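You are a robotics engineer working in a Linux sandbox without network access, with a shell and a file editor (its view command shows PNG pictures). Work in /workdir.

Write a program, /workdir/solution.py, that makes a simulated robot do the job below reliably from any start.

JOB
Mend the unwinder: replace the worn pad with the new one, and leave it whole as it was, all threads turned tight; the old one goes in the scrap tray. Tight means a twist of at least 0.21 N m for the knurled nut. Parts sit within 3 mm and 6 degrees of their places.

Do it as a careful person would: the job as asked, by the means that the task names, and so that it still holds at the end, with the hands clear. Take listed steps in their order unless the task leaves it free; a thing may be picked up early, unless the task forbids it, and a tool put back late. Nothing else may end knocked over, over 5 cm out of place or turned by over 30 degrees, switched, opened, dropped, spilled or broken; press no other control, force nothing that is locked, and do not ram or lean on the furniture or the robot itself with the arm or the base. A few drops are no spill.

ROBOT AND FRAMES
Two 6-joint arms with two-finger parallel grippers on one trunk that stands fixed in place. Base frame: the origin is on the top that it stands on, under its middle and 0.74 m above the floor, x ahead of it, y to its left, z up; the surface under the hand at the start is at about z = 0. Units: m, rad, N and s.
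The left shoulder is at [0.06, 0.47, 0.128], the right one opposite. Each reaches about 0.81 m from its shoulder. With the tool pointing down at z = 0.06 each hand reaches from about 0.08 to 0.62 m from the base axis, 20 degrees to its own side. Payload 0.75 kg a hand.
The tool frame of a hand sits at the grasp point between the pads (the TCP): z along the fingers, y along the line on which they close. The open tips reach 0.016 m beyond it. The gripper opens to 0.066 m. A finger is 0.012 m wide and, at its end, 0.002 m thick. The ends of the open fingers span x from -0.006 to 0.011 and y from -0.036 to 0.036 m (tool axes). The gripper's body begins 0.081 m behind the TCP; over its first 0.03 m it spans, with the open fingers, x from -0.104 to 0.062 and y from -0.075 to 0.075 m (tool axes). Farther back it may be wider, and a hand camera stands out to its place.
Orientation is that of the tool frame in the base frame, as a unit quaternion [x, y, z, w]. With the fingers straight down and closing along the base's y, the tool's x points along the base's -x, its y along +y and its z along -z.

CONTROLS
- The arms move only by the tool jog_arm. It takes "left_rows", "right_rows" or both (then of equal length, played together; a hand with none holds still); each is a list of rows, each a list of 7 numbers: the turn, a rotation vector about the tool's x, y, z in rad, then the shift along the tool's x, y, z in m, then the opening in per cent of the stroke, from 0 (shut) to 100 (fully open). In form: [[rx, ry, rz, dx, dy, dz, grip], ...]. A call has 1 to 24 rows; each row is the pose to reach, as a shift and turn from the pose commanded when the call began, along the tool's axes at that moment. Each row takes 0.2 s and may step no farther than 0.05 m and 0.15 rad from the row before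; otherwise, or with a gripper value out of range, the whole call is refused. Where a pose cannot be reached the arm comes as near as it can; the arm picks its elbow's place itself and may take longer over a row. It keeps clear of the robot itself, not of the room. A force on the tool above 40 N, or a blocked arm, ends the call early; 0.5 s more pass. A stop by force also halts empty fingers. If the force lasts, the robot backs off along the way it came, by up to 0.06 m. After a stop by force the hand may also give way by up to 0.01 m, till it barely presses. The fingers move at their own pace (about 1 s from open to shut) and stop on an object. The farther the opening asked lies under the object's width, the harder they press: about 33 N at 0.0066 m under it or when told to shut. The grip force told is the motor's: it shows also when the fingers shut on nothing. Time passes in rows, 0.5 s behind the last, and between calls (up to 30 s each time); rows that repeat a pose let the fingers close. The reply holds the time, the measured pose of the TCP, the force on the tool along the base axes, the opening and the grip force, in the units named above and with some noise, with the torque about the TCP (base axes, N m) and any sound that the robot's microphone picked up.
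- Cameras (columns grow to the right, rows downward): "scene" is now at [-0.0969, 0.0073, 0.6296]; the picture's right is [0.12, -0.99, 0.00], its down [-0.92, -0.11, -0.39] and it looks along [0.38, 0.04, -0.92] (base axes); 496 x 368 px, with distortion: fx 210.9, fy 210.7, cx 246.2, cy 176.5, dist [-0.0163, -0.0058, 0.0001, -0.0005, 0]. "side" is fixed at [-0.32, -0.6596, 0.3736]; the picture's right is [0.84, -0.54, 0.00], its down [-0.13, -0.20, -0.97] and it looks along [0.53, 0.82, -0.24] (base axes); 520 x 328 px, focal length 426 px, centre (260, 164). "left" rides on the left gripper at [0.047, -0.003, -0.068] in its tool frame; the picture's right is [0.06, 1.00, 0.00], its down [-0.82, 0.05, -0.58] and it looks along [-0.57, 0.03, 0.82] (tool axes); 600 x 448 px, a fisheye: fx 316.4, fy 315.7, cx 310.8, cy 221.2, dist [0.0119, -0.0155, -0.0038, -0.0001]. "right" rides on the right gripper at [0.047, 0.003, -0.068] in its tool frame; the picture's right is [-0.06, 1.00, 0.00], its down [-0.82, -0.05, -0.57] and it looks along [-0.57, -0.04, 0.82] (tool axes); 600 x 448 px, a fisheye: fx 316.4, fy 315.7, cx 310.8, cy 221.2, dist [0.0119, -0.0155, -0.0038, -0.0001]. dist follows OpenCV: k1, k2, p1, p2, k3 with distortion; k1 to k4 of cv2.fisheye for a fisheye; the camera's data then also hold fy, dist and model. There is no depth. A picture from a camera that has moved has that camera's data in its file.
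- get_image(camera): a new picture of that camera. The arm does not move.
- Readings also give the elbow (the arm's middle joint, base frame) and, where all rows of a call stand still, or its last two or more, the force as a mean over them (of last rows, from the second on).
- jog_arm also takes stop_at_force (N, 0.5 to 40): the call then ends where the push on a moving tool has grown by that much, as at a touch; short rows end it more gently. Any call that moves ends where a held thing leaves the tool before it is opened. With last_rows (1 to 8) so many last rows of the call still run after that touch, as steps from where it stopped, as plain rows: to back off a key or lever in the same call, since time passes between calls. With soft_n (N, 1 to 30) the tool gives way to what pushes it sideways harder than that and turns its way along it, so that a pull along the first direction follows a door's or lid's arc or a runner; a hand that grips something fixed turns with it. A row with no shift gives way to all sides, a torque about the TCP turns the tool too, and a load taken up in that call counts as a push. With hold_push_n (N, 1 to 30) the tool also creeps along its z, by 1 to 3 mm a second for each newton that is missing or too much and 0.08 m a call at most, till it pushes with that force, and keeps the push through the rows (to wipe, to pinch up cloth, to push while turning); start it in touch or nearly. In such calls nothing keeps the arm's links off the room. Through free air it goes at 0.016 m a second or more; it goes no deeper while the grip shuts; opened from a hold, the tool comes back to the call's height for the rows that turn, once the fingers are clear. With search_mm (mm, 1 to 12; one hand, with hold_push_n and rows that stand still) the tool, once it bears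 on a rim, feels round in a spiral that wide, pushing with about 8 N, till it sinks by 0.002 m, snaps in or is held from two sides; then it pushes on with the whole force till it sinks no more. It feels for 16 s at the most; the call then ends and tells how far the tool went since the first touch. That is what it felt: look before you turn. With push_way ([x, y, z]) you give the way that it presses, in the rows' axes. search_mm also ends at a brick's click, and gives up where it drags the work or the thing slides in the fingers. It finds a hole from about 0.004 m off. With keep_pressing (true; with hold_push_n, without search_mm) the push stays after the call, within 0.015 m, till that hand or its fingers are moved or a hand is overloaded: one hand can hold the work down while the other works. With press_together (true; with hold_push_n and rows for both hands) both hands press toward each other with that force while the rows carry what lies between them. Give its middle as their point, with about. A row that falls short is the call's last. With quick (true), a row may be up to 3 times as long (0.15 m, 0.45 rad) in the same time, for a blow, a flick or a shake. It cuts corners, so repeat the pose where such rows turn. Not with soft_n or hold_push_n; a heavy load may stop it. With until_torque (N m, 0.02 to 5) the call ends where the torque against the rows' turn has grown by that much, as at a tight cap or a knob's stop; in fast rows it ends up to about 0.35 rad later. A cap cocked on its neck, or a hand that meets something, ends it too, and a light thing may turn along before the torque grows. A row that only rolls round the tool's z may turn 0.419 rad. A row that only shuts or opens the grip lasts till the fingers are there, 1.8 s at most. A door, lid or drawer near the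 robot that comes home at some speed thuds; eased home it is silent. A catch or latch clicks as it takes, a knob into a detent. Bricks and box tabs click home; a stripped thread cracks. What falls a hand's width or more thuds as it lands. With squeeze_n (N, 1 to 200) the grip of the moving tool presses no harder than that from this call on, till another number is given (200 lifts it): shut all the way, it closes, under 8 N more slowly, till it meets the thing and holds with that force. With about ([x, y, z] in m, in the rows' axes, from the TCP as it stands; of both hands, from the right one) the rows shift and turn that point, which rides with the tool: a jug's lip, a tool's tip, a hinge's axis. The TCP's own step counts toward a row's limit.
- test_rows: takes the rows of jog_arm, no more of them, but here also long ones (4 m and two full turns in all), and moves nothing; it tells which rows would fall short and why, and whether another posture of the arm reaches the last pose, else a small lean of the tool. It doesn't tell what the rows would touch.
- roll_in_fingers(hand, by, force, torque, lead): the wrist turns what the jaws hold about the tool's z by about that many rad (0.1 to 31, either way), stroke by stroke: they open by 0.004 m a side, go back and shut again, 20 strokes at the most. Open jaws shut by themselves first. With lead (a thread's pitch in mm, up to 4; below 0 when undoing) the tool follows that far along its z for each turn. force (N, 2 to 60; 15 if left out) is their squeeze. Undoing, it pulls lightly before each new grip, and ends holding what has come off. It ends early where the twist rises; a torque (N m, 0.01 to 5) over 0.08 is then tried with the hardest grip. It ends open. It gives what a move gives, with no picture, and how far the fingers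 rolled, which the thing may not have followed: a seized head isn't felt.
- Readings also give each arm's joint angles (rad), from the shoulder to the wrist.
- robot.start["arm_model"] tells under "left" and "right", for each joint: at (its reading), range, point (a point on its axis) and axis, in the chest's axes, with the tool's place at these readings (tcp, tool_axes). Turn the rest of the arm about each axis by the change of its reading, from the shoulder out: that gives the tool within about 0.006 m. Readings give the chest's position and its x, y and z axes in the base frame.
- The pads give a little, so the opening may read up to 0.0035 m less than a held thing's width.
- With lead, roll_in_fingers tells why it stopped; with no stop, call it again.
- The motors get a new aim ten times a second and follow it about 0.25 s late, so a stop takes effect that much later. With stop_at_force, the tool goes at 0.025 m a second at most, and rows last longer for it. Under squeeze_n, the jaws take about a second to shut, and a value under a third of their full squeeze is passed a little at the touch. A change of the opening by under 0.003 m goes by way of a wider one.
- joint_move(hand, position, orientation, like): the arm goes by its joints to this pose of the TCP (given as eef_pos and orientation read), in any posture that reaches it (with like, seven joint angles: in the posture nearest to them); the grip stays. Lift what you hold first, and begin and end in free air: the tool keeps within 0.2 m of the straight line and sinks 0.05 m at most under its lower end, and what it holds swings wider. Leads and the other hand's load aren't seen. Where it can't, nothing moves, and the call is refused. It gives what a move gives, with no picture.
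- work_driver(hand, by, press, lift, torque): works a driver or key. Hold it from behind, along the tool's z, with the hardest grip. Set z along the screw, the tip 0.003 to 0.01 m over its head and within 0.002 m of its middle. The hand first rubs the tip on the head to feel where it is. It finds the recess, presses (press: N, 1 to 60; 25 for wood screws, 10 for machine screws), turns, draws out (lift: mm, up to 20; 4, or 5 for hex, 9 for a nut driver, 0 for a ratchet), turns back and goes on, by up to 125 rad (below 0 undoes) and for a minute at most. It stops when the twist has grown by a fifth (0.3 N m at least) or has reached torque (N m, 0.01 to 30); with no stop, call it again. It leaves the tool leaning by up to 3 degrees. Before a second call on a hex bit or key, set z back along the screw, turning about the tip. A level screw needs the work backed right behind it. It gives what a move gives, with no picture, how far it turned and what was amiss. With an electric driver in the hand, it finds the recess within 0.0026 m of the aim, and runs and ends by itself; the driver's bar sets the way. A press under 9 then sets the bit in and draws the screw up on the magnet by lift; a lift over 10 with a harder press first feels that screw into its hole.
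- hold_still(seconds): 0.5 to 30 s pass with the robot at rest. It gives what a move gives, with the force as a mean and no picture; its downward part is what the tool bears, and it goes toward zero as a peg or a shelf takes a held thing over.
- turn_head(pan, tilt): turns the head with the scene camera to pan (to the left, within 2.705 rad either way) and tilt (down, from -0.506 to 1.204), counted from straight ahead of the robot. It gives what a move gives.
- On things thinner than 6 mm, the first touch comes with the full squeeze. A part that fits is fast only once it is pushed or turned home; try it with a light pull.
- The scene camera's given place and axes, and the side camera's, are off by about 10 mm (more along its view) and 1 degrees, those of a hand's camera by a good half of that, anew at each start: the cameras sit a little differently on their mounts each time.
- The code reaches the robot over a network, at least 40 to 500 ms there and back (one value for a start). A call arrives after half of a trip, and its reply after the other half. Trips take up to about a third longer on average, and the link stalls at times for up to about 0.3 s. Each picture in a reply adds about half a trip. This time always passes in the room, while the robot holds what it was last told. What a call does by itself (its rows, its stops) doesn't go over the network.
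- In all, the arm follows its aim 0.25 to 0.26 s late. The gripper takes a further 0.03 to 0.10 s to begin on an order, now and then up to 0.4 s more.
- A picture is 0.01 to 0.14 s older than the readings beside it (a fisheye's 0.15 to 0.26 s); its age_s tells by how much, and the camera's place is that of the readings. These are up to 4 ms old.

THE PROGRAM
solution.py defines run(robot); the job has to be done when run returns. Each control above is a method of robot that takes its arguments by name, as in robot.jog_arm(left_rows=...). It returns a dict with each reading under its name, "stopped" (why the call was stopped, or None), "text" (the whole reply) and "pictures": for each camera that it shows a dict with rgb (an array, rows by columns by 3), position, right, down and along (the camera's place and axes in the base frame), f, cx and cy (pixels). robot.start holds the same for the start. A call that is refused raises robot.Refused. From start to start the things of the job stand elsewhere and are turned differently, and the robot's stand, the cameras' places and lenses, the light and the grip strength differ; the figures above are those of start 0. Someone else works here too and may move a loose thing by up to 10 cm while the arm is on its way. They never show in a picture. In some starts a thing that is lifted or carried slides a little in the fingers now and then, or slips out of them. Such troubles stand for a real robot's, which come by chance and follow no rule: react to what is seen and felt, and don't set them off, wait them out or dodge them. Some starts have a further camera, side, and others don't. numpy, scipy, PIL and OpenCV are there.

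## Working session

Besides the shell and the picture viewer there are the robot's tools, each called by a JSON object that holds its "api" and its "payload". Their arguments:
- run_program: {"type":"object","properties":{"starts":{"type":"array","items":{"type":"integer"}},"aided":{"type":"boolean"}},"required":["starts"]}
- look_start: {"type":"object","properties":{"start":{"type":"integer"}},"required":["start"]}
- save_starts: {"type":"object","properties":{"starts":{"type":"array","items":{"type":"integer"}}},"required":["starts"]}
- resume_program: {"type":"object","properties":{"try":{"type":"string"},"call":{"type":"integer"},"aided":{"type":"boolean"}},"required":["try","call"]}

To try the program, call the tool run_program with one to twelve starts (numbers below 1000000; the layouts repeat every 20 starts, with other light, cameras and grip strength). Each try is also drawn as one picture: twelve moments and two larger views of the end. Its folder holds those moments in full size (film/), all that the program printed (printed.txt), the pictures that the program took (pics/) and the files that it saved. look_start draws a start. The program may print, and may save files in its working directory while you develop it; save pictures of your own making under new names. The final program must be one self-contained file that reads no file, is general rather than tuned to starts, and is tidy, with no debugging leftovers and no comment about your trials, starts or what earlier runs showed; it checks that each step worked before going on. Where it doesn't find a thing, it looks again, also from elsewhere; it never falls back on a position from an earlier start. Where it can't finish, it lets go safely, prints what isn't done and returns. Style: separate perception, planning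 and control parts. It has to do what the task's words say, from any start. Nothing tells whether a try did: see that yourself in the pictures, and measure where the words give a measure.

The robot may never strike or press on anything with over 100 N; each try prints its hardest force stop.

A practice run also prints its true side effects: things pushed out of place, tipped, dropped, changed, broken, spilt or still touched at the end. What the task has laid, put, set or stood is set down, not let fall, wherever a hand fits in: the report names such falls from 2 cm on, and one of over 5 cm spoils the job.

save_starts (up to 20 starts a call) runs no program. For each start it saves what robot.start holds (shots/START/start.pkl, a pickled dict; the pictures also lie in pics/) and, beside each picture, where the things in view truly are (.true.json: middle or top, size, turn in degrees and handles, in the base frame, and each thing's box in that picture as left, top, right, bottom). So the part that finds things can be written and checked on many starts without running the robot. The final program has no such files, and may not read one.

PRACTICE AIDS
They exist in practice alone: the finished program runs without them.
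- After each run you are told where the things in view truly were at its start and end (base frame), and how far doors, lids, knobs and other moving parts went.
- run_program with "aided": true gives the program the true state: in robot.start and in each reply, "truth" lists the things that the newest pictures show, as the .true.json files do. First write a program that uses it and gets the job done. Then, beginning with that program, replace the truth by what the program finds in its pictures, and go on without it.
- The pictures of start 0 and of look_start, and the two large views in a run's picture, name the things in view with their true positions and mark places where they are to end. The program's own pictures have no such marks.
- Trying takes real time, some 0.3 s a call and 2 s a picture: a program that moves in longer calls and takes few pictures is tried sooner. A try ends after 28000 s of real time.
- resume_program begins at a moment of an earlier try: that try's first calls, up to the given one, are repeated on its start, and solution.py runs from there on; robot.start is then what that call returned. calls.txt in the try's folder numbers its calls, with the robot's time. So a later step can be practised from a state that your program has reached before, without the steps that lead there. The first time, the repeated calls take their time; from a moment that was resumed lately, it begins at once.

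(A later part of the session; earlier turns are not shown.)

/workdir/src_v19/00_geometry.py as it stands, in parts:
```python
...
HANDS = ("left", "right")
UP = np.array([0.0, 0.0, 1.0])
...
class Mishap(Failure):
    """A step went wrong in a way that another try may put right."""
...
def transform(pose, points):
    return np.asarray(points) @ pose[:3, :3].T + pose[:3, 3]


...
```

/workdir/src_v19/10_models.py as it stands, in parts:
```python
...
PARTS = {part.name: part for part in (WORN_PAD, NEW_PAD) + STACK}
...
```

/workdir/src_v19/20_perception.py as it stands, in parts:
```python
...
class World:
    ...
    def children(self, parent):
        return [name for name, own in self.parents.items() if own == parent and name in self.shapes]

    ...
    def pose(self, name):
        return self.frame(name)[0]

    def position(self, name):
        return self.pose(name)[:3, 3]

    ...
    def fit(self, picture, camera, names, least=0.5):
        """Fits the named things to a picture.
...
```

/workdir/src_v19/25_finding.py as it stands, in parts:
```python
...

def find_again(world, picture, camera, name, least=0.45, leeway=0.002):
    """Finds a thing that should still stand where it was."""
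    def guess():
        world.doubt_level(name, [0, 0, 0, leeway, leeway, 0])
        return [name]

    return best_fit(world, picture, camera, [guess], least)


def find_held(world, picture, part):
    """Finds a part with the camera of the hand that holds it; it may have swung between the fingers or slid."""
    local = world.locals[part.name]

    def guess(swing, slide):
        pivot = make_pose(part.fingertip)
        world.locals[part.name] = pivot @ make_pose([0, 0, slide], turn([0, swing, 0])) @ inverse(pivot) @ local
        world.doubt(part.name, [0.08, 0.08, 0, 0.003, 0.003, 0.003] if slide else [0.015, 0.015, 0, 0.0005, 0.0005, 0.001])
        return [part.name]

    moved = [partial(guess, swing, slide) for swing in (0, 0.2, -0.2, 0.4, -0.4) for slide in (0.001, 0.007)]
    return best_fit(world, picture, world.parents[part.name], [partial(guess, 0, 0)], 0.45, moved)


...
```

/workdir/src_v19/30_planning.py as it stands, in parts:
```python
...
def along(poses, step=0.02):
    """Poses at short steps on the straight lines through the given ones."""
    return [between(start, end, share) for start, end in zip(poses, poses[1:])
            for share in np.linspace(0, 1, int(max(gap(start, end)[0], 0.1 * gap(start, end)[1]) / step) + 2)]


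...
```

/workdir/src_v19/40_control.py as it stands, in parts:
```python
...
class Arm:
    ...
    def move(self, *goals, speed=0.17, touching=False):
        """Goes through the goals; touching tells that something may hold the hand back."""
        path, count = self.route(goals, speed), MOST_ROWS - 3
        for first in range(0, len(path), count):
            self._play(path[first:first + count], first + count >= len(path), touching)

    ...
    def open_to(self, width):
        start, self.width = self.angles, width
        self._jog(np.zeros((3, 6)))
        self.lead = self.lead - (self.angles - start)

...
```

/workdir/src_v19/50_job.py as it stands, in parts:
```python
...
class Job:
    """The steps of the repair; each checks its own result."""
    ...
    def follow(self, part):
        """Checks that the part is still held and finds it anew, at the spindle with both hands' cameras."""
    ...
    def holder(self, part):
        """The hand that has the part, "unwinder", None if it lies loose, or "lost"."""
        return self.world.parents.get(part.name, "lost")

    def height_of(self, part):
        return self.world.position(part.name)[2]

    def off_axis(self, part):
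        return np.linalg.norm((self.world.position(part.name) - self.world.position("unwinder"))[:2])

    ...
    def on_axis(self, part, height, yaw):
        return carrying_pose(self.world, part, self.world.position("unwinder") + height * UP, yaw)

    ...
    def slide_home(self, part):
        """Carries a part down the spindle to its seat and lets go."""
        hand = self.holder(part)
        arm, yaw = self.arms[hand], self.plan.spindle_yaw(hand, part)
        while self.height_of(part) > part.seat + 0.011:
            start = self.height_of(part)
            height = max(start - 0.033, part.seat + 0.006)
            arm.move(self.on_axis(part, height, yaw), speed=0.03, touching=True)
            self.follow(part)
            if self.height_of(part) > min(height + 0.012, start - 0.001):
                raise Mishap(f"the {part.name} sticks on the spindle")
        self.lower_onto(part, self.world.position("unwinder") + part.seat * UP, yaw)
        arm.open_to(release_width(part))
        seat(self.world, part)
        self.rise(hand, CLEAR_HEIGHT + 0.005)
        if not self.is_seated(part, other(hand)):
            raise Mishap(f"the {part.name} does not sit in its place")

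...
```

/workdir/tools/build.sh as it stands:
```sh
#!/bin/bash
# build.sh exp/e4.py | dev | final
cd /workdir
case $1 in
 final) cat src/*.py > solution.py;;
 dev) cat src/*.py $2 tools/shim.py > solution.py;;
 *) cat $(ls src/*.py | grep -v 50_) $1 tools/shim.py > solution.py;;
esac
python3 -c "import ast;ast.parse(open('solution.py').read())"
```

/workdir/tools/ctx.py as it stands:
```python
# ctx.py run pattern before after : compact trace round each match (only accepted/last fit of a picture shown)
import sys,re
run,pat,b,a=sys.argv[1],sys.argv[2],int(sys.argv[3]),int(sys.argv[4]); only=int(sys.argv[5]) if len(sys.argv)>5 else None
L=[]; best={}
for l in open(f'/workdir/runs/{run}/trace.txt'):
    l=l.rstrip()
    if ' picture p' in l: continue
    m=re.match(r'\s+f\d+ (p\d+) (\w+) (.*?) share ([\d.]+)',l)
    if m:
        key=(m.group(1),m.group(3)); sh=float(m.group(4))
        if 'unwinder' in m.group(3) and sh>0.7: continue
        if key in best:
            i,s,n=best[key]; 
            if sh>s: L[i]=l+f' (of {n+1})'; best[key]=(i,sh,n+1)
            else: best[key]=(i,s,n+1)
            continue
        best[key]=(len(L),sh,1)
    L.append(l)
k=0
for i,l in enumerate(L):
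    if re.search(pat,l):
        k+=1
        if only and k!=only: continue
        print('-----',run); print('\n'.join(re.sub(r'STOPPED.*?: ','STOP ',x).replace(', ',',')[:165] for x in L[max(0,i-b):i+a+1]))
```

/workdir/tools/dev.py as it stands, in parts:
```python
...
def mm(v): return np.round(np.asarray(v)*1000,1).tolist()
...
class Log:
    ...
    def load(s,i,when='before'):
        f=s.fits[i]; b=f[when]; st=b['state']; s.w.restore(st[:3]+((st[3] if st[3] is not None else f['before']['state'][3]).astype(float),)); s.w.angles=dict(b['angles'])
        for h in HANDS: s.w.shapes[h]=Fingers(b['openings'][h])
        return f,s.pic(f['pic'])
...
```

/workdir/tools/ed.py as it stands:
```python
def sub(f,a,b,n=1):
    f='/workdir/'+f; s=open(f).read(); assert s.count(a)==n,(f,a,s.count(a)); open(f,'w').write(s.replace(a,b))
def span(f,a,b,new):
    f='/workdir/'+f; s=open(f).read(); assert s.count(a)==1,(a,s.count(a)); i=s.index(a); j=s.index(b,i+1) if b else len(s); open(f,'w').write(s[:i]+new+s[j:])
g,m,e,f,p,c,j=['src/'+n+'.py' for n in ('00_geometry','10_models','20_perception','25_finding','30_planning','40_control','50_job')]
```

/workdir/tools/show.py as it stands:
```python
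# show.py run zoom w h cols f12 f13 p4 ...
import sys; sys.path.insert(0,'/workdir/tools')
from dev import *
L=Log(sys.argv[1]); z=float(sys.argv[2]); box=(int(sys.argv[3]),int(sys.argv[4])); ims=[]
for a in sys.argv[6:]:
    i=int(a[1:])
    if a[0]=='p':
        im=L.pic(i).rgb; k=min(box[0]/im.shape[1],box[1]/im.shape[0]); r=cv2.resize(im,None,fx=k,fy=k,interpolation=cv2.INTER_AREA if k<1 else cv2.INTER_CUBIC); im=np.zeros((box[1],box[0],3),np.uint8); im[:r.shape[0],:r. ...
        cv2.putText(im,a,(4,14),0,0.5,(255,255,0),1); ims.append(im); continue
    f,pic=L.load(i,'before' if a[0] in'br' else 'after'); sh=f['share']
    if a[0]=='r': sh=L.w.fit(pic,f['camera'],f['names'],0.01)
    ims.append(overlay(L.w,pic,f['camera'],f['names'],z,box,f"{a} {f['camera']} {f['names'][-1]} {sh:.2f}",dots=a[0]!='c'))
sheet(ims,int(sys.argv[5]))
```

```bash
cd /workdir && python3 tools/ctx.py 026_start226 '!!' 22 14; python3 tools/ctx.py 026_start227 '!!' 14 8 2
```

```text
----- 026_start226
#281 t=466.5  left 4 at [341.1,43.7,171.7] yaw -56.6 lean 0.9 open 22.5 F [0.7,-1.4,-4.0] Mz -0.02
#282 t=467.9  left 4 at [341.3,42.6,173.5] yaw -56.7 lean 0.8 open 22.5 F [-0.1,2.0,-5.1] Mz -0.04
#283 t=469.7  left 6 at [342.2,42.1,166.5] yaw -56.4 lean 0.2 open 22.5 F [6.3,-11.7,2.9] Mz 0.0
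    f212 p92 left platter share 0.77 moved 6.9 0.1 mid [339.5,46.2,144.7] tilt [-0.2,0.3] true ([341.0,50.0,145.0],0) (of 3)
    f222 p93 right platter share 0.73 moved 0.4 0.1 mid [339.3,46.1,145.1] tilt [-0.2,0.2] true ([341.0,50.0,145.0],0)
== pass_ledge platter
#286 t=474.8  left 8 at [340.4,42.5,150.4] yaw -56.7 lean 0.2 open 22.5 F [-0.7,4.1,-5.3] Mz 0.03
    f225 p94 left platter share 0.75 moved 7.0 0.2 mid [337.7,46.7,128.7] tilt [-0.3,0.4] true ([340.0,51.0,129.0],0) (of 3)
    f235 p95 right platter share 0.53 moved 1.6 0.2 mid [338.7,47.6,129.6] tilt [-0.1,0.4] true ([340.0,51.0,129.0],0)
== slide_home platter
#289 t=480.1  left 9 at [342.3,42.4,123.3] yaw -56.7 lean 0.4 open 22.5 F [2.0,-0.9,-2.5] Mz -0.01
    f238 p96 left platter share 0.79 moved 1.0 0.3 mid [338.3,46.2,100.7] tilt [-0.0,0.0] true ([340.0,50.0,100.0],1) (of 2)
    f249 p97 right platter share 0.41 moved 0.0 0.0 mid [338.3,46.2,100.7] tilt [-0.1,0.0] true ([340.0,50.0,100.0],1)
#292 t=485.1  left 9 at [340.4,42.4,94.3] yaw -56.6 lean 0.3 open 22.5 F [-1.9,2.8,-0.9] Mz 0.02
    f251 p98 left platter share 0.77 moved 0.1 0.2 mid [338.3,46.2,75.5] tilt [-0.1,0.5] true ([340.0,50.0,73.0],1)
    f263 p99 right platter share 0.56 moved 0.7 0.2 mid [338.5,46.1,75.2] tilt [-0.0,0.6] true ([340.0,50.0,73.0],1)
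#295 t=489.7  left 6 at [340.2,42.9,87.4] yaw -56.6 lean 0.8 open 22.5 F [-1.0,1.0,-1.4] Mz 0.05
    f265 p100 left platter share 0.75 moved 0.2 0.2 mid [338.2,47.1,66.7] tilt [-0.1,0.3] true ([340.0,51.0,64.0],1)
    f279 p101 right platter share 0.64 moved 1.0 0.1 mid [338.3,46.9,66.2] tilt [-0.1,0.3] true ([340.0,51.0,64.0],1)
#298 t=494.1  left 4 at [340.8,41.7,88.5] yaw -56.7 lean 1.1 open 22.5 F [-1.0,2.1,-1.1] Mz 0.02
    f281 p102 left platter share 0.79 moved 0.0 0.2 mid [338.3,45.8,66.8] tilt [-0.5,0.3] true ([340.0,50.0,64.0],1)
    f293 p103 right platter share 0.63 moved 0.7 0.1 mid [338.4,45.7,66.5] tilt [-0.5,0.3] true ([340.0,50.0,64.0],1)
!! Mishap the platter sticks on the spindle
== recover platter
#301 t=501.5  left 20 at [339.5,44.0,194.3] yaw -56.8 lean 0.6 open 22.5 F [-5.7,11.3,-6.1] Mz 0.01
    f296 p104 left platter share 0.76 moved 7.0 0.5 mid [337.1,48.1,172.5] tilt [-0.6,0.2] true ([340.0,51.0,170.0],1) (of 3)
    f306 p105 right platter share 0.64 moved 3.2 0.2 mid [338.6,47.1,170.1] tilt [-0.7,0.2] true ([340.0,51.0,170.0],1)
== start_on_spindle platter
#304 t=506.1  left 6 at [340.0,44.0,199.7] yaw -56.7 lean 0.5 open 22.5 F [-5.0,8.3,-4.9] Mz 0.0
    f308 p106 left platter share 0.77 moved 1.0 0.1 mid [337.6,48.1,178.0] tilt [-0.4,0.4] true ([339.0,52.0,177.0],1) (of 2)
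    f319 p107 right platter share 0.62 moved 0.6 0.2 mid [337.6,48.4,177.5] tilt [-0.4,0.2] true ([339.0,52.0,177.0],1)
#307 t=510.4  left 6 at [340.1,42.4,181.1] yaw -56.7 lean 0.2 open 22.5 F [-2.0,4.8,-3.9] Mz 0.04
== pass_ledge platter
#308 t=511.8  left 4 at [341.8,41.6,178.4] yaw -56.5 lean 0.5 open 22.5 F [-0.9,2.4,-2.9] Mz 0.0
#309 t=513.3  left 4 at [340.6,41.6,175.4] yaw -56.7 lean 0.3 open 22.5 F [1.2,-3.2,-1.3] Mz 0.05
    f320 p108 left platter share 0.76 moved 0.1 0.2 mid [337.9,45.8,153.7] tilt [-0.2,0.4] true ([340.0,49.0,154.0],1)
    f332 p109 right platter share 0.77 moved 1.8 0.3 mid [339.4,45.3,154.3] tilt [-0.5,0.5] true ([341.0,49.0,154.0],1)
----- 026_start227
    f560 p131 right flange share 0.97 moved 0.2 0.1 mid [133.6,2.4,89.6] tilt [-0.1,0.0] true ([140.0,-1.0,90.0],0)
== pick_up sleeve unwinder
#383 t=679.4  left 3 at [134.1,2.8,167.5] yaw -81.1 lean 12.4 open 40.2 F [0.0,0.9,-1.2] Mz -0.07
#384 t=682.8  left 14 at [155.7,264.7,104.6] yaw -64.8 lean 0.6 open 40.2 F [3.2,-3.7,0.2] Mz -0.1
    f561 p132 left sleeve share 0.67 moved 2.9 0.4 mid [153.9,269.1,9.0] tilt [0.0,0.0] true ([160.0,268.0,9.0],0)
#386 t=686.0  left 8 at [153.7,267.4,47.2] yaw -65.6 lean 0.1 open 40.2 F [0.1,-0.9,-2.4] Mz -0.09
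    f569 p133 left sleeve share 0.72 moved 1.0 0.1 mid [153.0,271.4,9.0] tilt [0.0,0.0] true ([160.0,268.0,9.0],0)
#388 t=687.7  left 4 at [154.7,267.3,44.4] yaw -64.9 lean 1.0 open 40.2 F [-0.2,-2.3,-1.0] Mz 0.05
#389 t=689.7  left 7 at [154.5,267.9,26.1] yaw -64.5 lean 0.2 open 40.2 F [-0.2,-2.6,-2.3] Mz 0.1
    f570 p134 left sleeve share 0.46 moved 0.7 0.3 mid [152.7,271.7,9.0] tilt [0.0,0.0] true ([160.0,268.0,9.0],0)
#391 t=691.3  left 4 at [154.8,267.6,24.8] yaw -64.9 lean 0.4 open 40.2 F [-0.6,-1.3,-1.1] Mz 0.14
#392 t=692.8  left 3 at [154.4,267.4,24.8] yaw -65.1 lean 0.4 open 19.5 F [2.8,-4.7,-0.4] Mz -0.04
#393 t=694.8  left 7 at [154.0,267.6,50.2] yaw -64.9 lean 0.7 open 19.5 F [-1.4,4.3,-0.6] Mz 0.03
    f573 p135 left sleeve share 0.47 moved 4.7 2.9 mid [153.1,270.0,31.5] tilt [-1.5,2.7] true ([160.0,268.0,35.0],0) (of 3)
!! Mishap the sleeve is not seen in the fingers
== recover sleeve
== start_on_spindle sleeve
#395 t=700.6  left 16 at [133.3,-2.3,173.6] yaw -81.2 lean 0.5 open 19.5 F [-1.9,9.6,-3.8] Mz 0.03
    f588 p136 left sleeve share 0.73 moved 2.1 10.0 mid [132.2,1.7,155.8] tilt [-0.8,0.5] true ([139.0,-1.0,156.0],1) (of 6)
    f595 p137 right sleeve share 0.37 moved 0.0 0.0 mid [132.2,1.5,155.6] tilt [-0.4,-0.7] true ([139.0,-1.0,157.0],1)
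#398 t=704.5  left 4 at [137.6,-4.1,160.2] yaw -80.6 lean 0.2 open 19.5 F [1.4,-7.5,1.1] Mz 0.03
== pass_ledge sleeve
#399 t=705.9  left 4 at [134.9,-2.7,159.9] yaw -80.8 lean 0.9 open 19.5 F [0.4,-3.2,-0.7] Mz 0.1
```

```bash
cd /workdir && for s in 222 229 212; do python3 tools/ctx.py 026_start$s '!!' 8 12 1; done
```

```text
----- 026_start222
== draw_off platter unwinder
#162 t=331.8  left 3 at [362.1,290.9,77.4] yaw -30.5 lean 1.0 open 42.0 F [0.5,0.6,-1.8] Mz 0.01
#163 t=335.6  left 15 at [243.3,44.7,170.3] yaw -66.9 lean 0.6 open 42.0 F [1.3,-4.4,1.4] Mz -0.08
#165 t=338.7  left 8 at [244.4,47.8,102.1] yaw -66.0 lean 0.2 open 42.0 F [-0.2,0.5,-1.8] Mz 0.04
#167 t=341.0  left 4 at [245.0,46.5,99.2] yaw -66.4 lean 0.4 open 42.0 F [-0.3,1.1,0.4] Mz 0.07
#168 t=343.3  left 7 at [244.2,47.0,76.5] yaw -66.6 lean 0.3 open 42.0 F [-1.2,2.2,-0.5] Mz 0.03
#170 t=346.6  left 3 at [244.2,46.7,77.6] yaw -66.6 lean 0.2 open 23.4 F [-0.6,0.7,-0.8] Mz -0.05
#171 t=351.7  left 22 at [243.5,46.4,188.2] yaw -66.6 lean 0.3 open 14.0 F [1.1,-3.4,1.9] Mz 0.03 STOP the held thing left the tool; the commanded pose is now the me
!! Mishap the left hand was stopped (stopped in row 22 (left hand): the held thing left the tool; the commanded pose is now the measured one)
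== recover platter
#172 t=354.0  left 3 at [243.4,45.9,188.2] yaw -66.6 lean 0.2 open 42.2 F [1.2,-4.7,1.4] Mz 0.01
#173 t=356.3  left 3 at [243.6,45.6,188.2] yaw -66.6 lean 0.1 open 66.3 F [2.0,-5.1,2.6] Mz 0.04
#174 t=359.7  left 13 at [180.8,196.1,157.4] yaw -66.3 lean 42.7 open 66.3 F [0.4,-1.5,-1.9] Mz 0.05
    f121 p51 left unwinder+ share 0.51 moved 4.6 0.4 (of 2)
    f123 p51 left platter share 0.85 moved 4.5 2.0 mid [243.0,49.2,54.5] tilt [0.6,-1.4] true ([240.0,50.0,55.0],0)
== draw_off platter unwinder
#176 t=362.6  left 3 at [180.0,196.2,160.6] yaw -66.4 lean 43.5 open 42.0 F [1.4,-2.2,-1.1] Mz -0.02
#177 t=366.1  left 13 at [243.3,40.0,174.9] yaw -66.7 lean 0.5 open 42.0 F [2.2,-5.3,1.4] Mz 0.0
#179 t=369.3  left 8 at [245.9,48.4,104.8] yaw -66.4 lean 0.3 open 42.0 F [-0.5,1.3,-0.9] Mz -0.01
#181 t=371.6  left 4 at [244.8,45.5,99.7] yaw -66.3 lean 0.9 open 42.0 F [-0.6,0.6,0.1] Mz 0.04
#182 t=373.8  left 7 at [246.1,45.9,78.1] yaw -66.4 lean 0.2 open 42.0 F [-0.1,-1.6,-1.7] Mz 0.06
----- 026_start229
#313 t=543.1  left 7 at [396.8,388.9,43.4] yaw -13.5 lean 0.2 open 65.9 F [2.6,0.3,-1.0] Mz -0.06
    f321 p103 left roll share 0.92 moved 0.4 0.1 mid [393.6,390.4,20.0] tilt [0.0,0.0] true ([404.0,387.0,20.0],0)
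#315 t=544.8  left 4 at [397.1,388.8,43.4] yaw -13.5 lean 0.1 open 65.9 F [4.8,-2.4,-0.2] Mz -0.01
#316 t=546.2  left 3 at [396.4,388.3,43.4] yaw -13.6 lean 0.3 open 56.4 F [-0.1,-1.3,-0.6] Mz 0.08
#317 t=548.2  left 7 at [395.5,388.5,69.0] yaw -13.7 lean 0.4 open 56.4 F [0.9,-1.5,-1.7] Mz 0.07
    f322 p104 left roll share 0.95 moved 0.5 0.3 mid [392.0,389.2,45.6] tilt [0.3,0.2] true ([402.0,387.0,45.0],0)
== start_on_spindle roll
#319 t=550.7  left 20 at [367.7,319.3,196.6] yaw -24.3 lean 0.1 open 47.8 F [3.7,-2.5,3.4] Mz 0.13 STOP the held thing left the tool; the commanded pose is now the m
!! Mishap the left hand was stopped (stopped in row 9 (left hand): the held thing left the tool; the commanded pose is now the measured one)
== recover roll
#320 t=552.1  left 3 at [366.8,319.3,196.6] yaw -24.2 lean 0.3 open 66.0 F [1.5,-1.3,1.1] Mz 0.02
== search roll
#321 t=554.4  left 8 at [281.9,359.1,165.3] yaw -26.1 lean 5.3 open 66.0 F [3.0,-3.8,-0.8] Mz 0.12
    f326 p105 left roll share 0.87 moved 5.3 0.5 mid [391.9,385.5,20.0] tilt [0.0,0.0] true ([405.0,385.0,20.0],0) (of 4)
== pick_up roll unwinder
#323 t=556.2  left 3 at [280.8,357.4,166.5] yaw -26.6 lean 5.4 open 66.0 F [3.3,-4.5,-0.2] Mz 0.13
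#324 t=558.9  left 10 at [395.3,383.2,127.5] yaw -14.5 lean 0.2 open 66.0 F [2.4,-0.7,1.2] Mz -0.03
    f327 p106 left roll share 0.97 moved 3.5 0.3 mid [393.4,384.7,20.0] tilt [0.0,0.0] true ([405.0,385.0,20.0],0)
#326 t=561.6  left 8 at [397.2,383.8,69.0] yaw -14.4 lean 0.3 open 66.0 F [3.2,-0.7,0.0] Mz -0.02
    f328 p107 left roll share 0.97 moved 1.4 0.2 mid [393.5,385.7,20.0] tilt [0.0,0.0] true ([405.0,385.0,20.0],0)
#328 t=563.4  left 4 at [398.5,383.2,65.5] yaw -14.6 lean 0.6 open 66.0 F [6.7,-1.0,0.1] Mz 0.0
----- 026_start212
#149 t=281.4  left 8 at [197.6,-0.9,107.8] yaw -73.9 lean 0.2 open 65.8 F [-2.2,8.6,-2.9] Mz -0.03
#151 t=283.4  left 4 at [194.5,-1.5,106.1] yaw -74.0 lean 0.8 open 65.8 F [-1.4,5.1,-1.7] Mz 0.12
#152 t=285.5  left 7 at [191.6,-3.3,87.3] yaw -74.5 lean 0.4 open 65.8 F [0.2,0.6,-0.6] Mz 0.05
#154 t=287.6  left 4 at [191.8,-1.4,85.2] yaw -74.0 lean 0.3 open 65.8 F [-1.3,5.5,-1.5] Mz 0.12
#155 t=289.1  left 4 at [193.6,-2.7,85.8] yaw -74.3 lean 0.8 open 65.8 F [0.3,-3.3,0.0] Mz 0.06
#156 t=290.6  left 4 at [192.7,-1.9,85.2] yaw -74.2 lean 0.6 open 65.8 F [0.3,-2.4,0.6] Mz 0.06
#157 t=292.6  left 3 at [192.7,-1.9,85.2] yaw -74.2 lean 0.6 open 55.0 F [0.3,-1.5,-0.5] Mz 0.02
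#158 t=296.0  left 21 at [194.8,-3.1,151.5] yaw -74.1 lean 0.5 open 48.5 F [1.9,-6.1,3.9] Mz 0.02 STOP the held thing left the tool; the commanded pose is now the me
!! Mishap the left hand was stopped (stopped in row 13 (left hand): the held thing left the tool; the commanded pose is now the measured one)
== recover roll
#159 t=297.5  left 3 at [194.8,-2.5,150.6] yaw -74.2 lean 0.4 open 65.9 F [2.4,-6.5,1.4] Mz -0.03
#160 t=299.2  left 5 at [193.4,-1.2,164.1] yaw -74.3 lean 0.3 open 65.9 F [2.0,-4.9,2.1] Mz 0.02
#161 t=302.5  left 13 at [150.2,152.9,158.0] yaw -73.7 lean 42.8 open 65.9 F [1.4,-3.3,-2.0] Mz 0.05
    f125 p44 left unwinder++ share 0.69 moved 0.0 0.1 (of 3)
    f126 p44 left roll share 0.85 moved 0.6 0.4 mid [192.7,2.4,60.4] tilt [0.0,0.4] true ([190.0,0.0,60.0],0)
== draw_off roll unwinder
#163 t=304.6  left 3 at [148.5,153.3,160.1] yaw -74.0 lean 43.2 open 65.9 F [-0.2,-3.6,-1.6] Mz 0.05
#164 t=308.1  left 13 at [193.8,-2.1,173.0] yaw -74.5 lean 0.4 open 65.9 F [-0.5,3.4,-0.9] Mz -0.07
#166 t=310.8  left 8 at [193.9,-2.4,111.5] yaw -74.0 lean 0.1 open 65.9 F [0.3,-1.1,-0.3] Mz -0.05
#168 t=312.8  left 4 at [193.2,-1.4,104.3] yaw -74.2 lean 0.3 open 65.9 F [0.0,1.1,-1.6] Mz -0.06
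#169 t=314.9  left 7 at [192.2,-3.2,87.8] yaw -74.4 lean 0.2 open 65.9 F [0.2,0.0,-1.5] Mz 0.05
```

```bash
cd /workdir && python3 tools/show.py 026_start227 3 400 330 3 f561 f569 f570 b571 f573 f588; grep -E "f57[0-9]|f58[0-9]" runs/026_start227/trace.txt | cut -c1-150
```

```text
    f570 p134 left sleeve share 0.46 moved 0.7 0.3 mid [152.7, 271.7, 9.0] tilt [0.0, 0.0] true ([160.0, 268.0, 9.0], 0)
    f571 p135 left sleeve share 0.40 moved 0.0 0.0 mid [152.0, 271.6, 34.5] tilt [-0.0, 0.2] true ([160.0, 268.0, 35.0], 0)
    f572 p135 left sleeve share 0.41 moved 0.0 0.0 mid [152.0, 271.6, 33.5] tilt [-0.0, 0.2] true ([160.0, 268.0, 35.0], 0)
    f573 p135 left sleeve share 0.47 moved 4.7 2.9 mid [153.1, 270.0, 31.5] tilt [-1.5, 2.7] true ([160.0, 268.0, 35.0], 0)
    f574 p135 left sleeve share 0.34 moved 0.0 0.0 mid [152.1, 271.6, 33.6] tilt [4.8, -10.1] true ([160.0, 268.0, 35.0], 0)
    f575 p135 left sleeve share 0.38 moved 0.0 0.0 mid [152.1, 271.5, 27.6] tilt [4.8, -10.1] true ([160.0, 268.0, 35.0], 0)
    f576 p135 left sleeve share 0.45 moved 2.4 4.3 mid [153.2, 269.6, 31.7] tilt [-3.3, 6.6] true ([160.0, 268.0, 35.0], 0)
    f577 p135 left sleeve share 0.47 moved 4.0 3.3 mid [153.9, 268.5, 30.0] tilt [-3.5, 7.6] true ([160.0, 268.0, 35.0], 0)
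    f578 p135 left sleeve share 0.26 moved 0.0 0.0 mid [152.1, 271.5, 33.7] tilt [9.4, -20.0] true ([160.0, 268.0, 35.0], 0)
    f579 p135 left sleeve share 0.25 moved 0.0 0.0 mid [152.1, 271.4, 27.7] tilt [9.4, -20.0] true ([160.0, 268.0, 35.0], 0)
    f580 p135 left sleeve share 0.32 moved 0.0 0.0 mid [152.0, 271.7, 33.2] tilt [-9.5, 20.4] true ([160.0, 268.0, 35.0], 0)
    f581 p135 left sleeve share 0.33 moved 0.0 0.0 mid [152.0, 271.6, 27.2] tilt [-9.5, 20.4] true ([160.0, 268.0, 35.0], 0)
    f582 p136 left unwinder++++ share 0.82 moved 2.4 0.2
    f583 p136 left sleeve share 0.72 moved 0.3 0.3 mid [132.2, 1.5, 155.6] tilt [-0.4, -0.7] true ([139.0, -1.0, 156.0], 1)
    f584 p136 left sleeve share 0.72 moved 0.7 0.6 mid [132.2, 1.5, 155.5] tilt [-0.7, -0.6] true ([139.0, -1.0, 156.0], 1)
    f585 p136 left sleeve share 0.66 moved 3.9 1.5 mid [132.7, 0.3, 152.6] tilt [-0.3, -2.4] true ([139.0, -1.0, 156.0], 1)
    f586 p136 left sleeve share 0.69 moved 1.9 3.5 mid [132.5, 0.3, 153.9] tilt [1.2, -8.7] true ([139.0, -1.0, 156.0], 1)
    f587 p136 left sleeve share 0.60 moved 4.2 1.3 mid [132.7, -0.3, 152.7] tilt [1.7, -11.0] true ([139.0, -1.0, 156.0], 1)
    f588 p136 left sleeve share 0.73 moved 2.1 10.0 mid [132.2, 1.7, 155.8] tilt [-0.8, 0.5] true ([139.0, -1.0, 156.0], 1)
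    f589 p136 left sleeve share 0.71 moved 5.5 11.1 mid [132.4, 1.0, 154.2] tilt [-0.7, -0.6] true ([139.0, -1.0, 156.0], 1)
```

View /workdir/view/a.png

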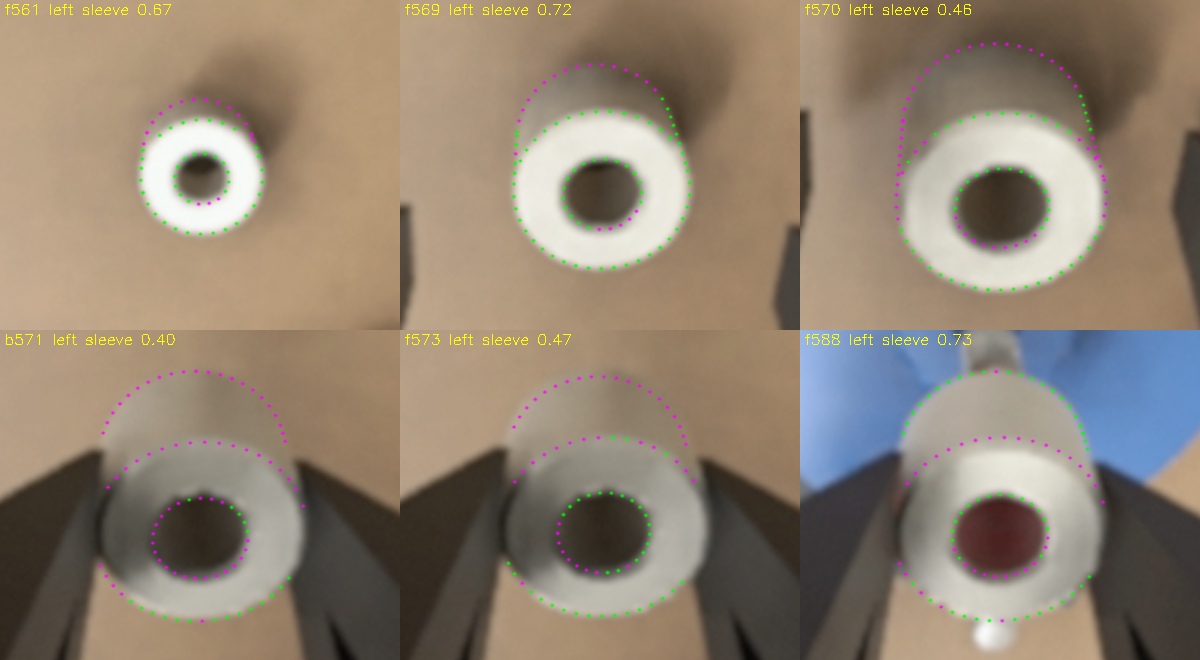

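```bash
cd /workdir && cat > tools/thresh.py <<'E'
import sys,glob,os,pickle; sys.path.insert(0,'/workdir/tools')
from dev import *
from collections import defaultdict
TN={'nut': 'knurled nut', 'sleeve': 'spacer sleeve', 'flange': 'top flange', 'roll': 'sticker roll', 'platter': 'spool platter', 'worn pad': 'worn pad', 'new pad': 'new pad', 'tray': 'scrap tray'}
D=defaultdict(list)
for r in sorted(sum([glob.glob('/workdir/runs/'+a+'_*') for a in sys.argv[1:]],[])):
    if not os.path.exists(r+'/log.pkl'): continue
    L=pickle.load(open(r+'/log.pkl','rb')); G=defaultdict(list)
    for i,f in enumerate(L['fits']):
        n=f['names'][0]
        if n in TN and f['pic'] is not None: G[f['pic'],n].append((i,f))
    for (p,n),v in G.items():
        i,f=v[0]; st=f['before']['state']; par=st[2][n]; least=f['a'][0] if f['a'] else .5; cam=f['camera']
        kind={None:'loose','unwinder':'spindle'}.get(par,'held' if par==cam else 'aside')+('/scene' if cam=='scene' else '')+f' {least}'
        there=None
        if par is None:
            t=[t for t in L['pics'][p]['truth'] or [] if t['name']==TN[n]]
            there=bool(t) and np.linalg.norm(np.array(t[0]['centre'])[:2]-st[1][n][:2,3])<0.028
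        D[kind,n,there].append((f['share'] if par in HANDS or least==.45 else max(x[1]['share'] for x in v),os.path.basename(r)[:3]+'/'+os.path.basename(r)[9:],i))
for k in sorted(D,key=str):
    v=sorted(D[k]); w=v[::-1] if k[2] is False or k[2]==False and k[2] is not None else v
    print(*k,len(v),'med',round(v[len(v)//2][0],2),' '.join(f'{a:.2f}({b} f{c})' for a,b,c in w[:3]))
E
timeout 570 python3 tools/thresh.py 024 025 026
```

```text
aside 0.5 flange None 149 med 0.91 0.84(026/227 f517) 0.84(026/228 f103) 0.84(026/225 f387)
aside 0.5 new pad None 152 med 0.79 0.39(025/218 f219) 0.46(025/219 f219) 0.47(026/227 f280)
aside 0.5 nut None 124 med 0.81 0.23(026/216 f48) 0.30(026/216 f536) 0.32(026/229 f46)
aside 0.5 platter None 183 med 0.69 0.20(025/216 f418) 0.34(025/216 f382) 0.35(026/224 f238)
aside 0.5 roll None 115 med 0.85 0.38(026/229 f131) 0.55(026/227 f431) 0.56(026/227 f145)
aside 0.5 sleeve None 122 med 0.66 0.08(025/219 f499) 0.22(025/219 f503) 0.24(026/228 f473)
aside 0.5 worn pad None 23 med 0.76 0.60(025/220 f176) 0.62(026/211 f193) 0.63(026/228 f159)
held 0.45 flange None 196 med 0.67 0.16(026/227 f518) 0.39(025/218 f460) 0.40(026/222 f324)
held 0.45 new pad None 223 med 0.86 0.35(026/228 f200) 0.41(026/211 f241) 0.48(025/217 f193)
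held 0.45 nut None 171 med 0.76 0.41(025/216 f831) 0.44(025/217 f487) 0.64(025/216 f817)
held 0.45 platter None 231 med 0.77 0.17(025/216 f334) 0.18(025/213 f283) 0.20(025/216 f404)
held 0.45 roll None 162 med 0.88 0.38(026/223 f245) 0.49(026/230 f432) 0.56(025/212 f362)
held 0.45 sleeve None 169 med 0.84 0.40(026/227 f571) 0.50(025/212 f65) 0.53(026/227 f83)
held 0.45 worn pad None 46 med 0.8 0.68(025/214 f167) 0.68(026/227 f191) 0.70(025/220 f164)
loose 0.45 flange False 1 med 0.03 0.03(026/225 f344)
loose 0.45 flange True 46 med 0.71 0.55(026/230 f452) 0.56(026/229 f364) 0.58(026/211 f418)
loose 0.45 new pad False 2 med 0.14 0.14(026/227 f227) 0.02(024/206 f24)
loose 0.45 new pad True 96 med 0.76 0.60(026/228 f169) 0.61(026/211 f214) 0.61(026/229 f187)
loose 0.45 nut False 1 med 0.01 0.01(026/212 f519)
loose 0.45 nut True 47 med 0.86 0.71(026/229 f496) 0.71(026/230 f606) 0.72(026/211 f581)
loose 0.45 platter True 48 med 0.86 0.67(026/229 f223) 0.69(026/230 f299) 0.69(026/227 f330)
loose 0.45 roll False 2 med 0.0 0.00(025/216 f561) 0.00(025/215 f366)
loose 0.45 roll True 48 med 0.93 0.80(025/220 f363) 0.80(026/211 f389) 0.83(025/218 f371)
loose 0.45 sleeve False 1 med 0.0 0.00(025/219 f458)
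loose 0.45 sleeve True 46 med 0.87 0.46(026/227 f570) 0.66(025/107 f533) 0.67(026/229 f449)
loose 0.5 flange False 1 med 0.95 0.95(025/211 f143)
loose 0.5 flange True 57 med 0.9 0.77(026/227 f135) 0.78(026/211 f127) 0.78(026/230 f135)
loose 0.5 new pad True 93 med 0.73 0.59(026/227 f209) 0.62(025/212 f193) 0.62(025/212 f202)
loose 0.5 nut True 49 med 0.88 0.78(025/221 f485) 0.79(026/227 f632) 0.80(025/107 f579)
loose 0.5 platter True 49 med 0.89 0.74(026/230 f179) 0.78(026/227 f177) 0.80(026/211 f169)
loose 0.5 roll False 1 med 0.87 0.87(026/229 f323)
loose 0.5 roll True 51 med 0.96 0.88(025/216 f562) 0.89(026/212 f340) 0.90(025/214 f346)
loose 0.5 sleeve True 49 med 0.88 0.61(025/219 f459) 0.67(026/227 f561) 0.73(025/213 f478)
loose 0.5 worn pad True 23 med 0.93 0.89(026/223 f140) 0.90(026/228 f164) 0.90(025/216 f190)
loose 0.6 tray True 31 med 1.0 0.87(026/228 f162) 0.93(024/208 f24) 0.94(024/206 f43)
loose 0.7 tray True 31 med 1.0 0.92(024/203 f21) 0.97(025/213 f174) 0.98(024/107 f117)
loose/scene 0.35 tray False 7 med 0.58 0.58(024/210 f38) 0.58(024/210 f37) 0.58(024/210 f36)
loose/scene 0.35 tray True 85 med 0.65 0.38(026/228 f160) 0.50(024/205 f33) 0.50(024/206 f8)
loose/scene 0.5 new pad False 1 med 0.87 0.87(025/213 f7)
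loose/scene 0.5 new pad True 36 med 0.94 0.81(025/218 f7) 0.84(025/220 f7) 0.85(025/215 f7)
loose/scene 0.5 worn pad True 23 med 1.0 0.94(025/214 f620) 0.96(025/212 f626) 0.96(026/216 f566)
spindle 0.5 nut None 371 med 0.89 0.71(025/215 f22) 0.71(025/216 f20) 0.71(026/225 f523)
spindle 0.55 flange None 23 med 0.96 0.92(026/226 f492) 0.93(026/225 f420) 0.93(026/223 f340)
spindle 0.55 new pad None 23 med 0.97 0.93(026/216 f251) 0.95(026/225 f242) 0.95(025/215 f259)
spindle 0.55 nut None 23 med 0.89 0.81(026/225 f529) 0.83(026/216 f564) 0.84(025/216 f863)
spindle 0.55 platter None 24 med 0.85 0.70(026/216 f330) 0.72(025/216 f559) 0.74(025/215 f364)
spindle 0.55 roll None 25 med 0.85 0.75(026/224 f282) 0.78(025/213 f383) 0.80(025/215 f397)
spindle 0.55 sleeve None 23 med 0.92 0.60(026/216 f504) 0.60(025/216 f759) 0.70(026/225 f458)
```

```bash
cd /workdir && cat > tools/aside2.py <<'E'
import sys,glob,os; sys.path.insert(0,'/workdir/tools')
from dev import *
from multiprocessing import Pool
def one(run):
    L=Log(run); out=[]
    S=np.array([t for t in L.L['start']['truth'] if t['name']=='top flange'][0]['centre'])*[1,1,0]
    for i,f in enumerate(L.fits):
        n=f['names'][0]; par=f['before']['state'][2].get(n)
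        if n!='platter' or par not in HANDS or par==f['camera'] or f['camera']=='scene': continue
        T=[t for t in L.L['pics'][f['pic']]['truth'] if t['name']=='spool platter']
        if not T: continue
        T=np.array(T[0]['centre'])-S
        f,pic=L.load(i,'before'); w=L.w; cam=f['camera']; mid=lambda: transform(w.pose(n),0.019*UP)-w.position('unwinder')
        p0=mid(); s1=w.fit(pic,cam,[n],0.01); p1=mid()
        out.append((run,i,round(s1,2),mm(T[2]),mm(p0-T),mm(p1-T)))
    return out
if __name__=='__main__':
    runs=[os.path.basename(r) for r in sorted(glob.glob('/workdir/runs/026_*'))]
    R=sum(Pool(2).map(one,runs),[])
    for r in sorted(R,key=lambda r:r[2])[:16]: print(*r)
    H=[r for r in R if r[3]>140]
    print('over the spindle', len(H), np.percentile([np.hypot(*r[5][:2]) for r in H],[50,90,100]))
E
OMP_NUM_THREADS=1 timeout 570 python3 tools/aside2.py
```

```text
026_start224 238 0.35 125.0 [0.5, -0.6, 0.1] [0.9, -0.7, 2.0]
026_start226 249 0.41 100.0 [-0.2, -0.2, 0.7] [-0.1, -0.2, 0.9]
026_start226 374 0.47 68.0 [-0.2, -0.1, 2.9] [-0.0, -0.2, 2.4]
026_start212 310 0.48 132.0 [1.0, 0.1, 0.4] [1.0, 0.8, 2.7]
026_start212 155 0.49 162.0 [0.0, -0.5, 0.1] [0.2, -0.3, -0.0]
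026_start212 281 0.49 161.0 [0.5, 1.3, -1.3] [0.9, 3.4, -0.5]
026_start222 229 0.51 164.0 [-2.0, -1.1, 2.1] [0.1, 0.3, 0.0]
026_start224 223 0.52 161.0 [-0.3, 1.2, 2.8] [0.6, 1.3, 0.0]
026_start225 292 0.52 85.0 [0.4, -0.0, -0.4] [0.4, -0.0, -0.3]
026_start229 300 0.52 93.0 [-0.6, -0.3, 2.0] [-0.6, -0.1, 2.3]
026_start212 294 0.53 155.0 [1.2, 1.9, -1.4] [1.4, 2.5, -0.3]
026_start226 235 0.53 129.0 [-0.8, -0.6, -0.2] [0.2, 0.2, 0.6]
026_start224 228 0.54 154.0 [0.6, 1.1, -1.1] [0.4, 0.6, -0.4]
026_start227 165 0.54 163.0 [-0.2, -0.5, -0.0] [-0.4, -0.2, -0.5]
026_start229 247 0.54 165.0 [-0.8, 0.9, -1.6] [1.0, 1.3, 0.3]
026_start230 404 0.54 61.0 [-0.6, 0.1, -0.0] [-0.2, 0.5, 1.4]
over the spindle 52 [0.60827625 1.52511784 3.51710108]
```

```bash
cd /workdir && cat > /tmp/e.py <<'E'
import sys; sys.path.insert(0,'tools')
from ed import *
sub(f,'def find_again(world, picture, camera, name, least=0.45, leeway=0.002):','def find_again(world, picture, camera, name, least=0.35, leeway=0.002):')
sub(f,'[partial(guess, 0, 0)], 0.45, moved)','[partial(guess, 0, 0)], 0.35, moved)')
span(j,'''        while self.height_of(part) > part.seat + 0.011:
''','''                raise Mishap(f"the {part.name} sticks''','''        while self.height_of(part) > part.seat + 0.018:
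            height = max(self.height_of(part) - 0.033, part.seat + 0.006)
            arm.move(self.on_axis(part, height, yaw), speed=0.03, touching=True)
            self.follow(part)
            if self.height_of(part) > height + 0.012:
''')
E
python3 /tmp/e.py && diff -r src_v19 src; cat > tools/release.py <<'E'
# true gap under each part at the moment of letting go
import sys,glob,os,pickle,re; import numpy as np
from collections import defaultdict
sys.path.insert(0,'/workdir/tools')
TN={'nut': 'knurled nut', 'sleeve': 'spacer sleeve', 'flange': 'top flange', 'roll': 'sticker roll', 'platter': 'spool platter', 'worn pad': 'worn pad', 'new pad': 'new pad'}
D=defaultdict(list); F=[]
for r in sorted(sum([glob.glob('/workdir/runs/'+a+'_*') for a in sys.argv[1:]],[])):
    L=pickle.load(open(r+'/log.pkl','rb')); C=L['calls']; ev=[]; last={}
    fm=max((np.linalg.norm(c[3][c[1]+'_wrist_force']),i) for i,c in enumerate(C) if c[1]); F.append((round(fm[0],1),os.path.basename(r),C[fm[1]][3]['t']))
    for i,c in enumerate(C[1:],1):
        if not c[1]: continue
        o0,o1=C[i-1][3][c[1]+'_opening'],c[3][c[1]+'_opening']
        if o1>o0+0.005 and C[i-1][3][c[1]+'_grip_force']>3:
            a={t['name']:t for t in C[i-1][3].get('truth',[])}; b={t['name']:t for t in c[3].get('truth',[])}
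            for n,tn in TN.items():
                if tn in a and tn in b:
                    d=a[tn]['centre'][2]-b[tn]['centre'][2]
                    if abs(d)>0.0005: D[n].append((round(d*1e3),os.path.basename(r)[9:],c[3]['t']))
for n in D: print(n,sorted(D[n],reverse=True)[:6])
print(sorted(F,reverse=True))
E
python3 tools/release.py 026
```

```text
diff -r src_v19/25_finding.py src/25_finding.py
192c192
< def find_again(world, picture, camera, name, least=0.45, leeway=0.002):
---
> def find_again(world, picture, camera, name, least=0.35, leeway=0.002):
212c212
<     return best_fit(world, picture, world.parents[part.name], [partial(guess, 0, 0)], 0.45, moved)
---
>     return best_fit(world, picture, world.parents[part.name], [partial(guess, 0, 0)], 0.35, moved)
diff -r src_v19/50_job.py src/50_job.py
345,347c345,346
<         while self.height_of(part) > part.seat + 0.011:
<             start = self.height_of(part)
<             height = max(start - 0.033, part.seat + 0.006)
---
>         while self.height_of(part) > part.seat + 0.018:
>             height = max(self.height_of(part) - 0.033, part.seat + 0.006)
350c349
<             if self.height_of(part) > min(height + 0.012, start - 0.001):
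---
>             if self.height_of(part) > height + 0.012:
worn pad [(1, '228', 413.1), (1, '227', 382.0), (1, '224', 429.5), (1, '212', 427.7)]
sleeve [(2, '216', 221.0), (1, '228', 783.1)]
flange [(1, '228', 267.9), (1, '216', 259.1)]
platter [(2, '224', 370.9), (1, '223', 498.0), (1, '216', 331.3)]
[(np.float64(19.2), '026_start212', 134.1), (np.float64(17.9), '026_start228', 138.8), (np.float64(17.5), '026_start230', 900.3), (np.float64(17.5), '026_start226', 794.3), (np.float64(17.1), '026_start223', 729.0), (np.float64(16.5), '026_start216', 799.9), (np.float64(16.2), '026_start211', 654.8), (np.float64(15.7), '026_start224', 650.5), (np.float64(15.2), '026_start222', 133.5), (np.float64(14.7), '026_start227', 124.6), (np.float64(14.7), '026_start225', 233.3), (np.float64(14.3), '026_start229', 138.7)]
```

```bash
cd /workdir && cat runs/026_*/trace.txt | grep -iE "sound|crack|thud|click" | sed 's/.*Mz [-0-9.]*//' | sort | uniq -c | sort -rn | head; cat > exp/sab2.py <<'E'


# ---- practice only: repeated mishaps and drops on the way back
from collections import Counter as _Counter
_n = _Counter()
_rr = Job.reach_round
def _sab_rr(self, hand, part, axes, find):
    _n['rr', part.name, self.holder(part)] += 1
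    if (part.name, self.holder(part)) in (('new pad', None), ('sleeve', 'unwinder'), ('worn pad', 'unwinder')) and _n['rr', part.name, self.holder(part)] <= 2:
        _rr(self, hand, part, axes, find); raise Mishap('on purpose')
    _rr(self, hand, part, axes, find)
Job.reach_round = _sab_rr
_pl = Job.pass_ledge
def _sab_pl(self, part, ledge, yaw):
    _pl(self, part, ledge, yaw)
    _n['pl', part.name] += 1
    if part.name in ('flange', 'nut') and _n['pl', part.name] <= 2: raise Mishap('on purpose')
Job.pass_ledge = _sab_pl
_travel = Job.travel
_dropped = set()
def _sab_travel(self, hand, goal):
    held = self.world.children(hand)
    rng = np.random.default_rng(int(abs(self.rig.robot.start['left_eef_pos'][0]) * 1e4) + 7 * len(_dropped))
    if held:
        part = PARTS[held[0]]; S = self.world.position('unwinder'); coming = np.linalg.norm((goal[:3, 3] - S)[:2]) < 0.05 and self.off_axis(part) > 0.05
        route = self.plan.route(hand, goal)
        if part.name in ('new pad', 'platter', 'roll', 'sleeve') and part.name not in _dropped and route and coming:
            _dropped.add(part.name)
            poses = along([self.arms[hand].pose, *route], 0.005)
            k = int(rng.uniform(0.05, 0.8) * len(poses)); arm = self.arms[hand]
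            arm.move(*poses[:k:8][1:], poses[k]); w = arm.width
            print('DROP', part.name, round(self.off_axis(part), 3), round(poses[k][2, 3], 3))
            arm.open_to(min(part.width + 0.012, 0.066)); arm.open_to(w)
            raise Mishap('dropped on purpose')
    _travel(self, hand, goal)
Job.travel = _sab_travel
E
rm -rf src_v20; cp -r src src_v20; tools/build.sh dev exp/sab2.py
```

```text
(no output)
```

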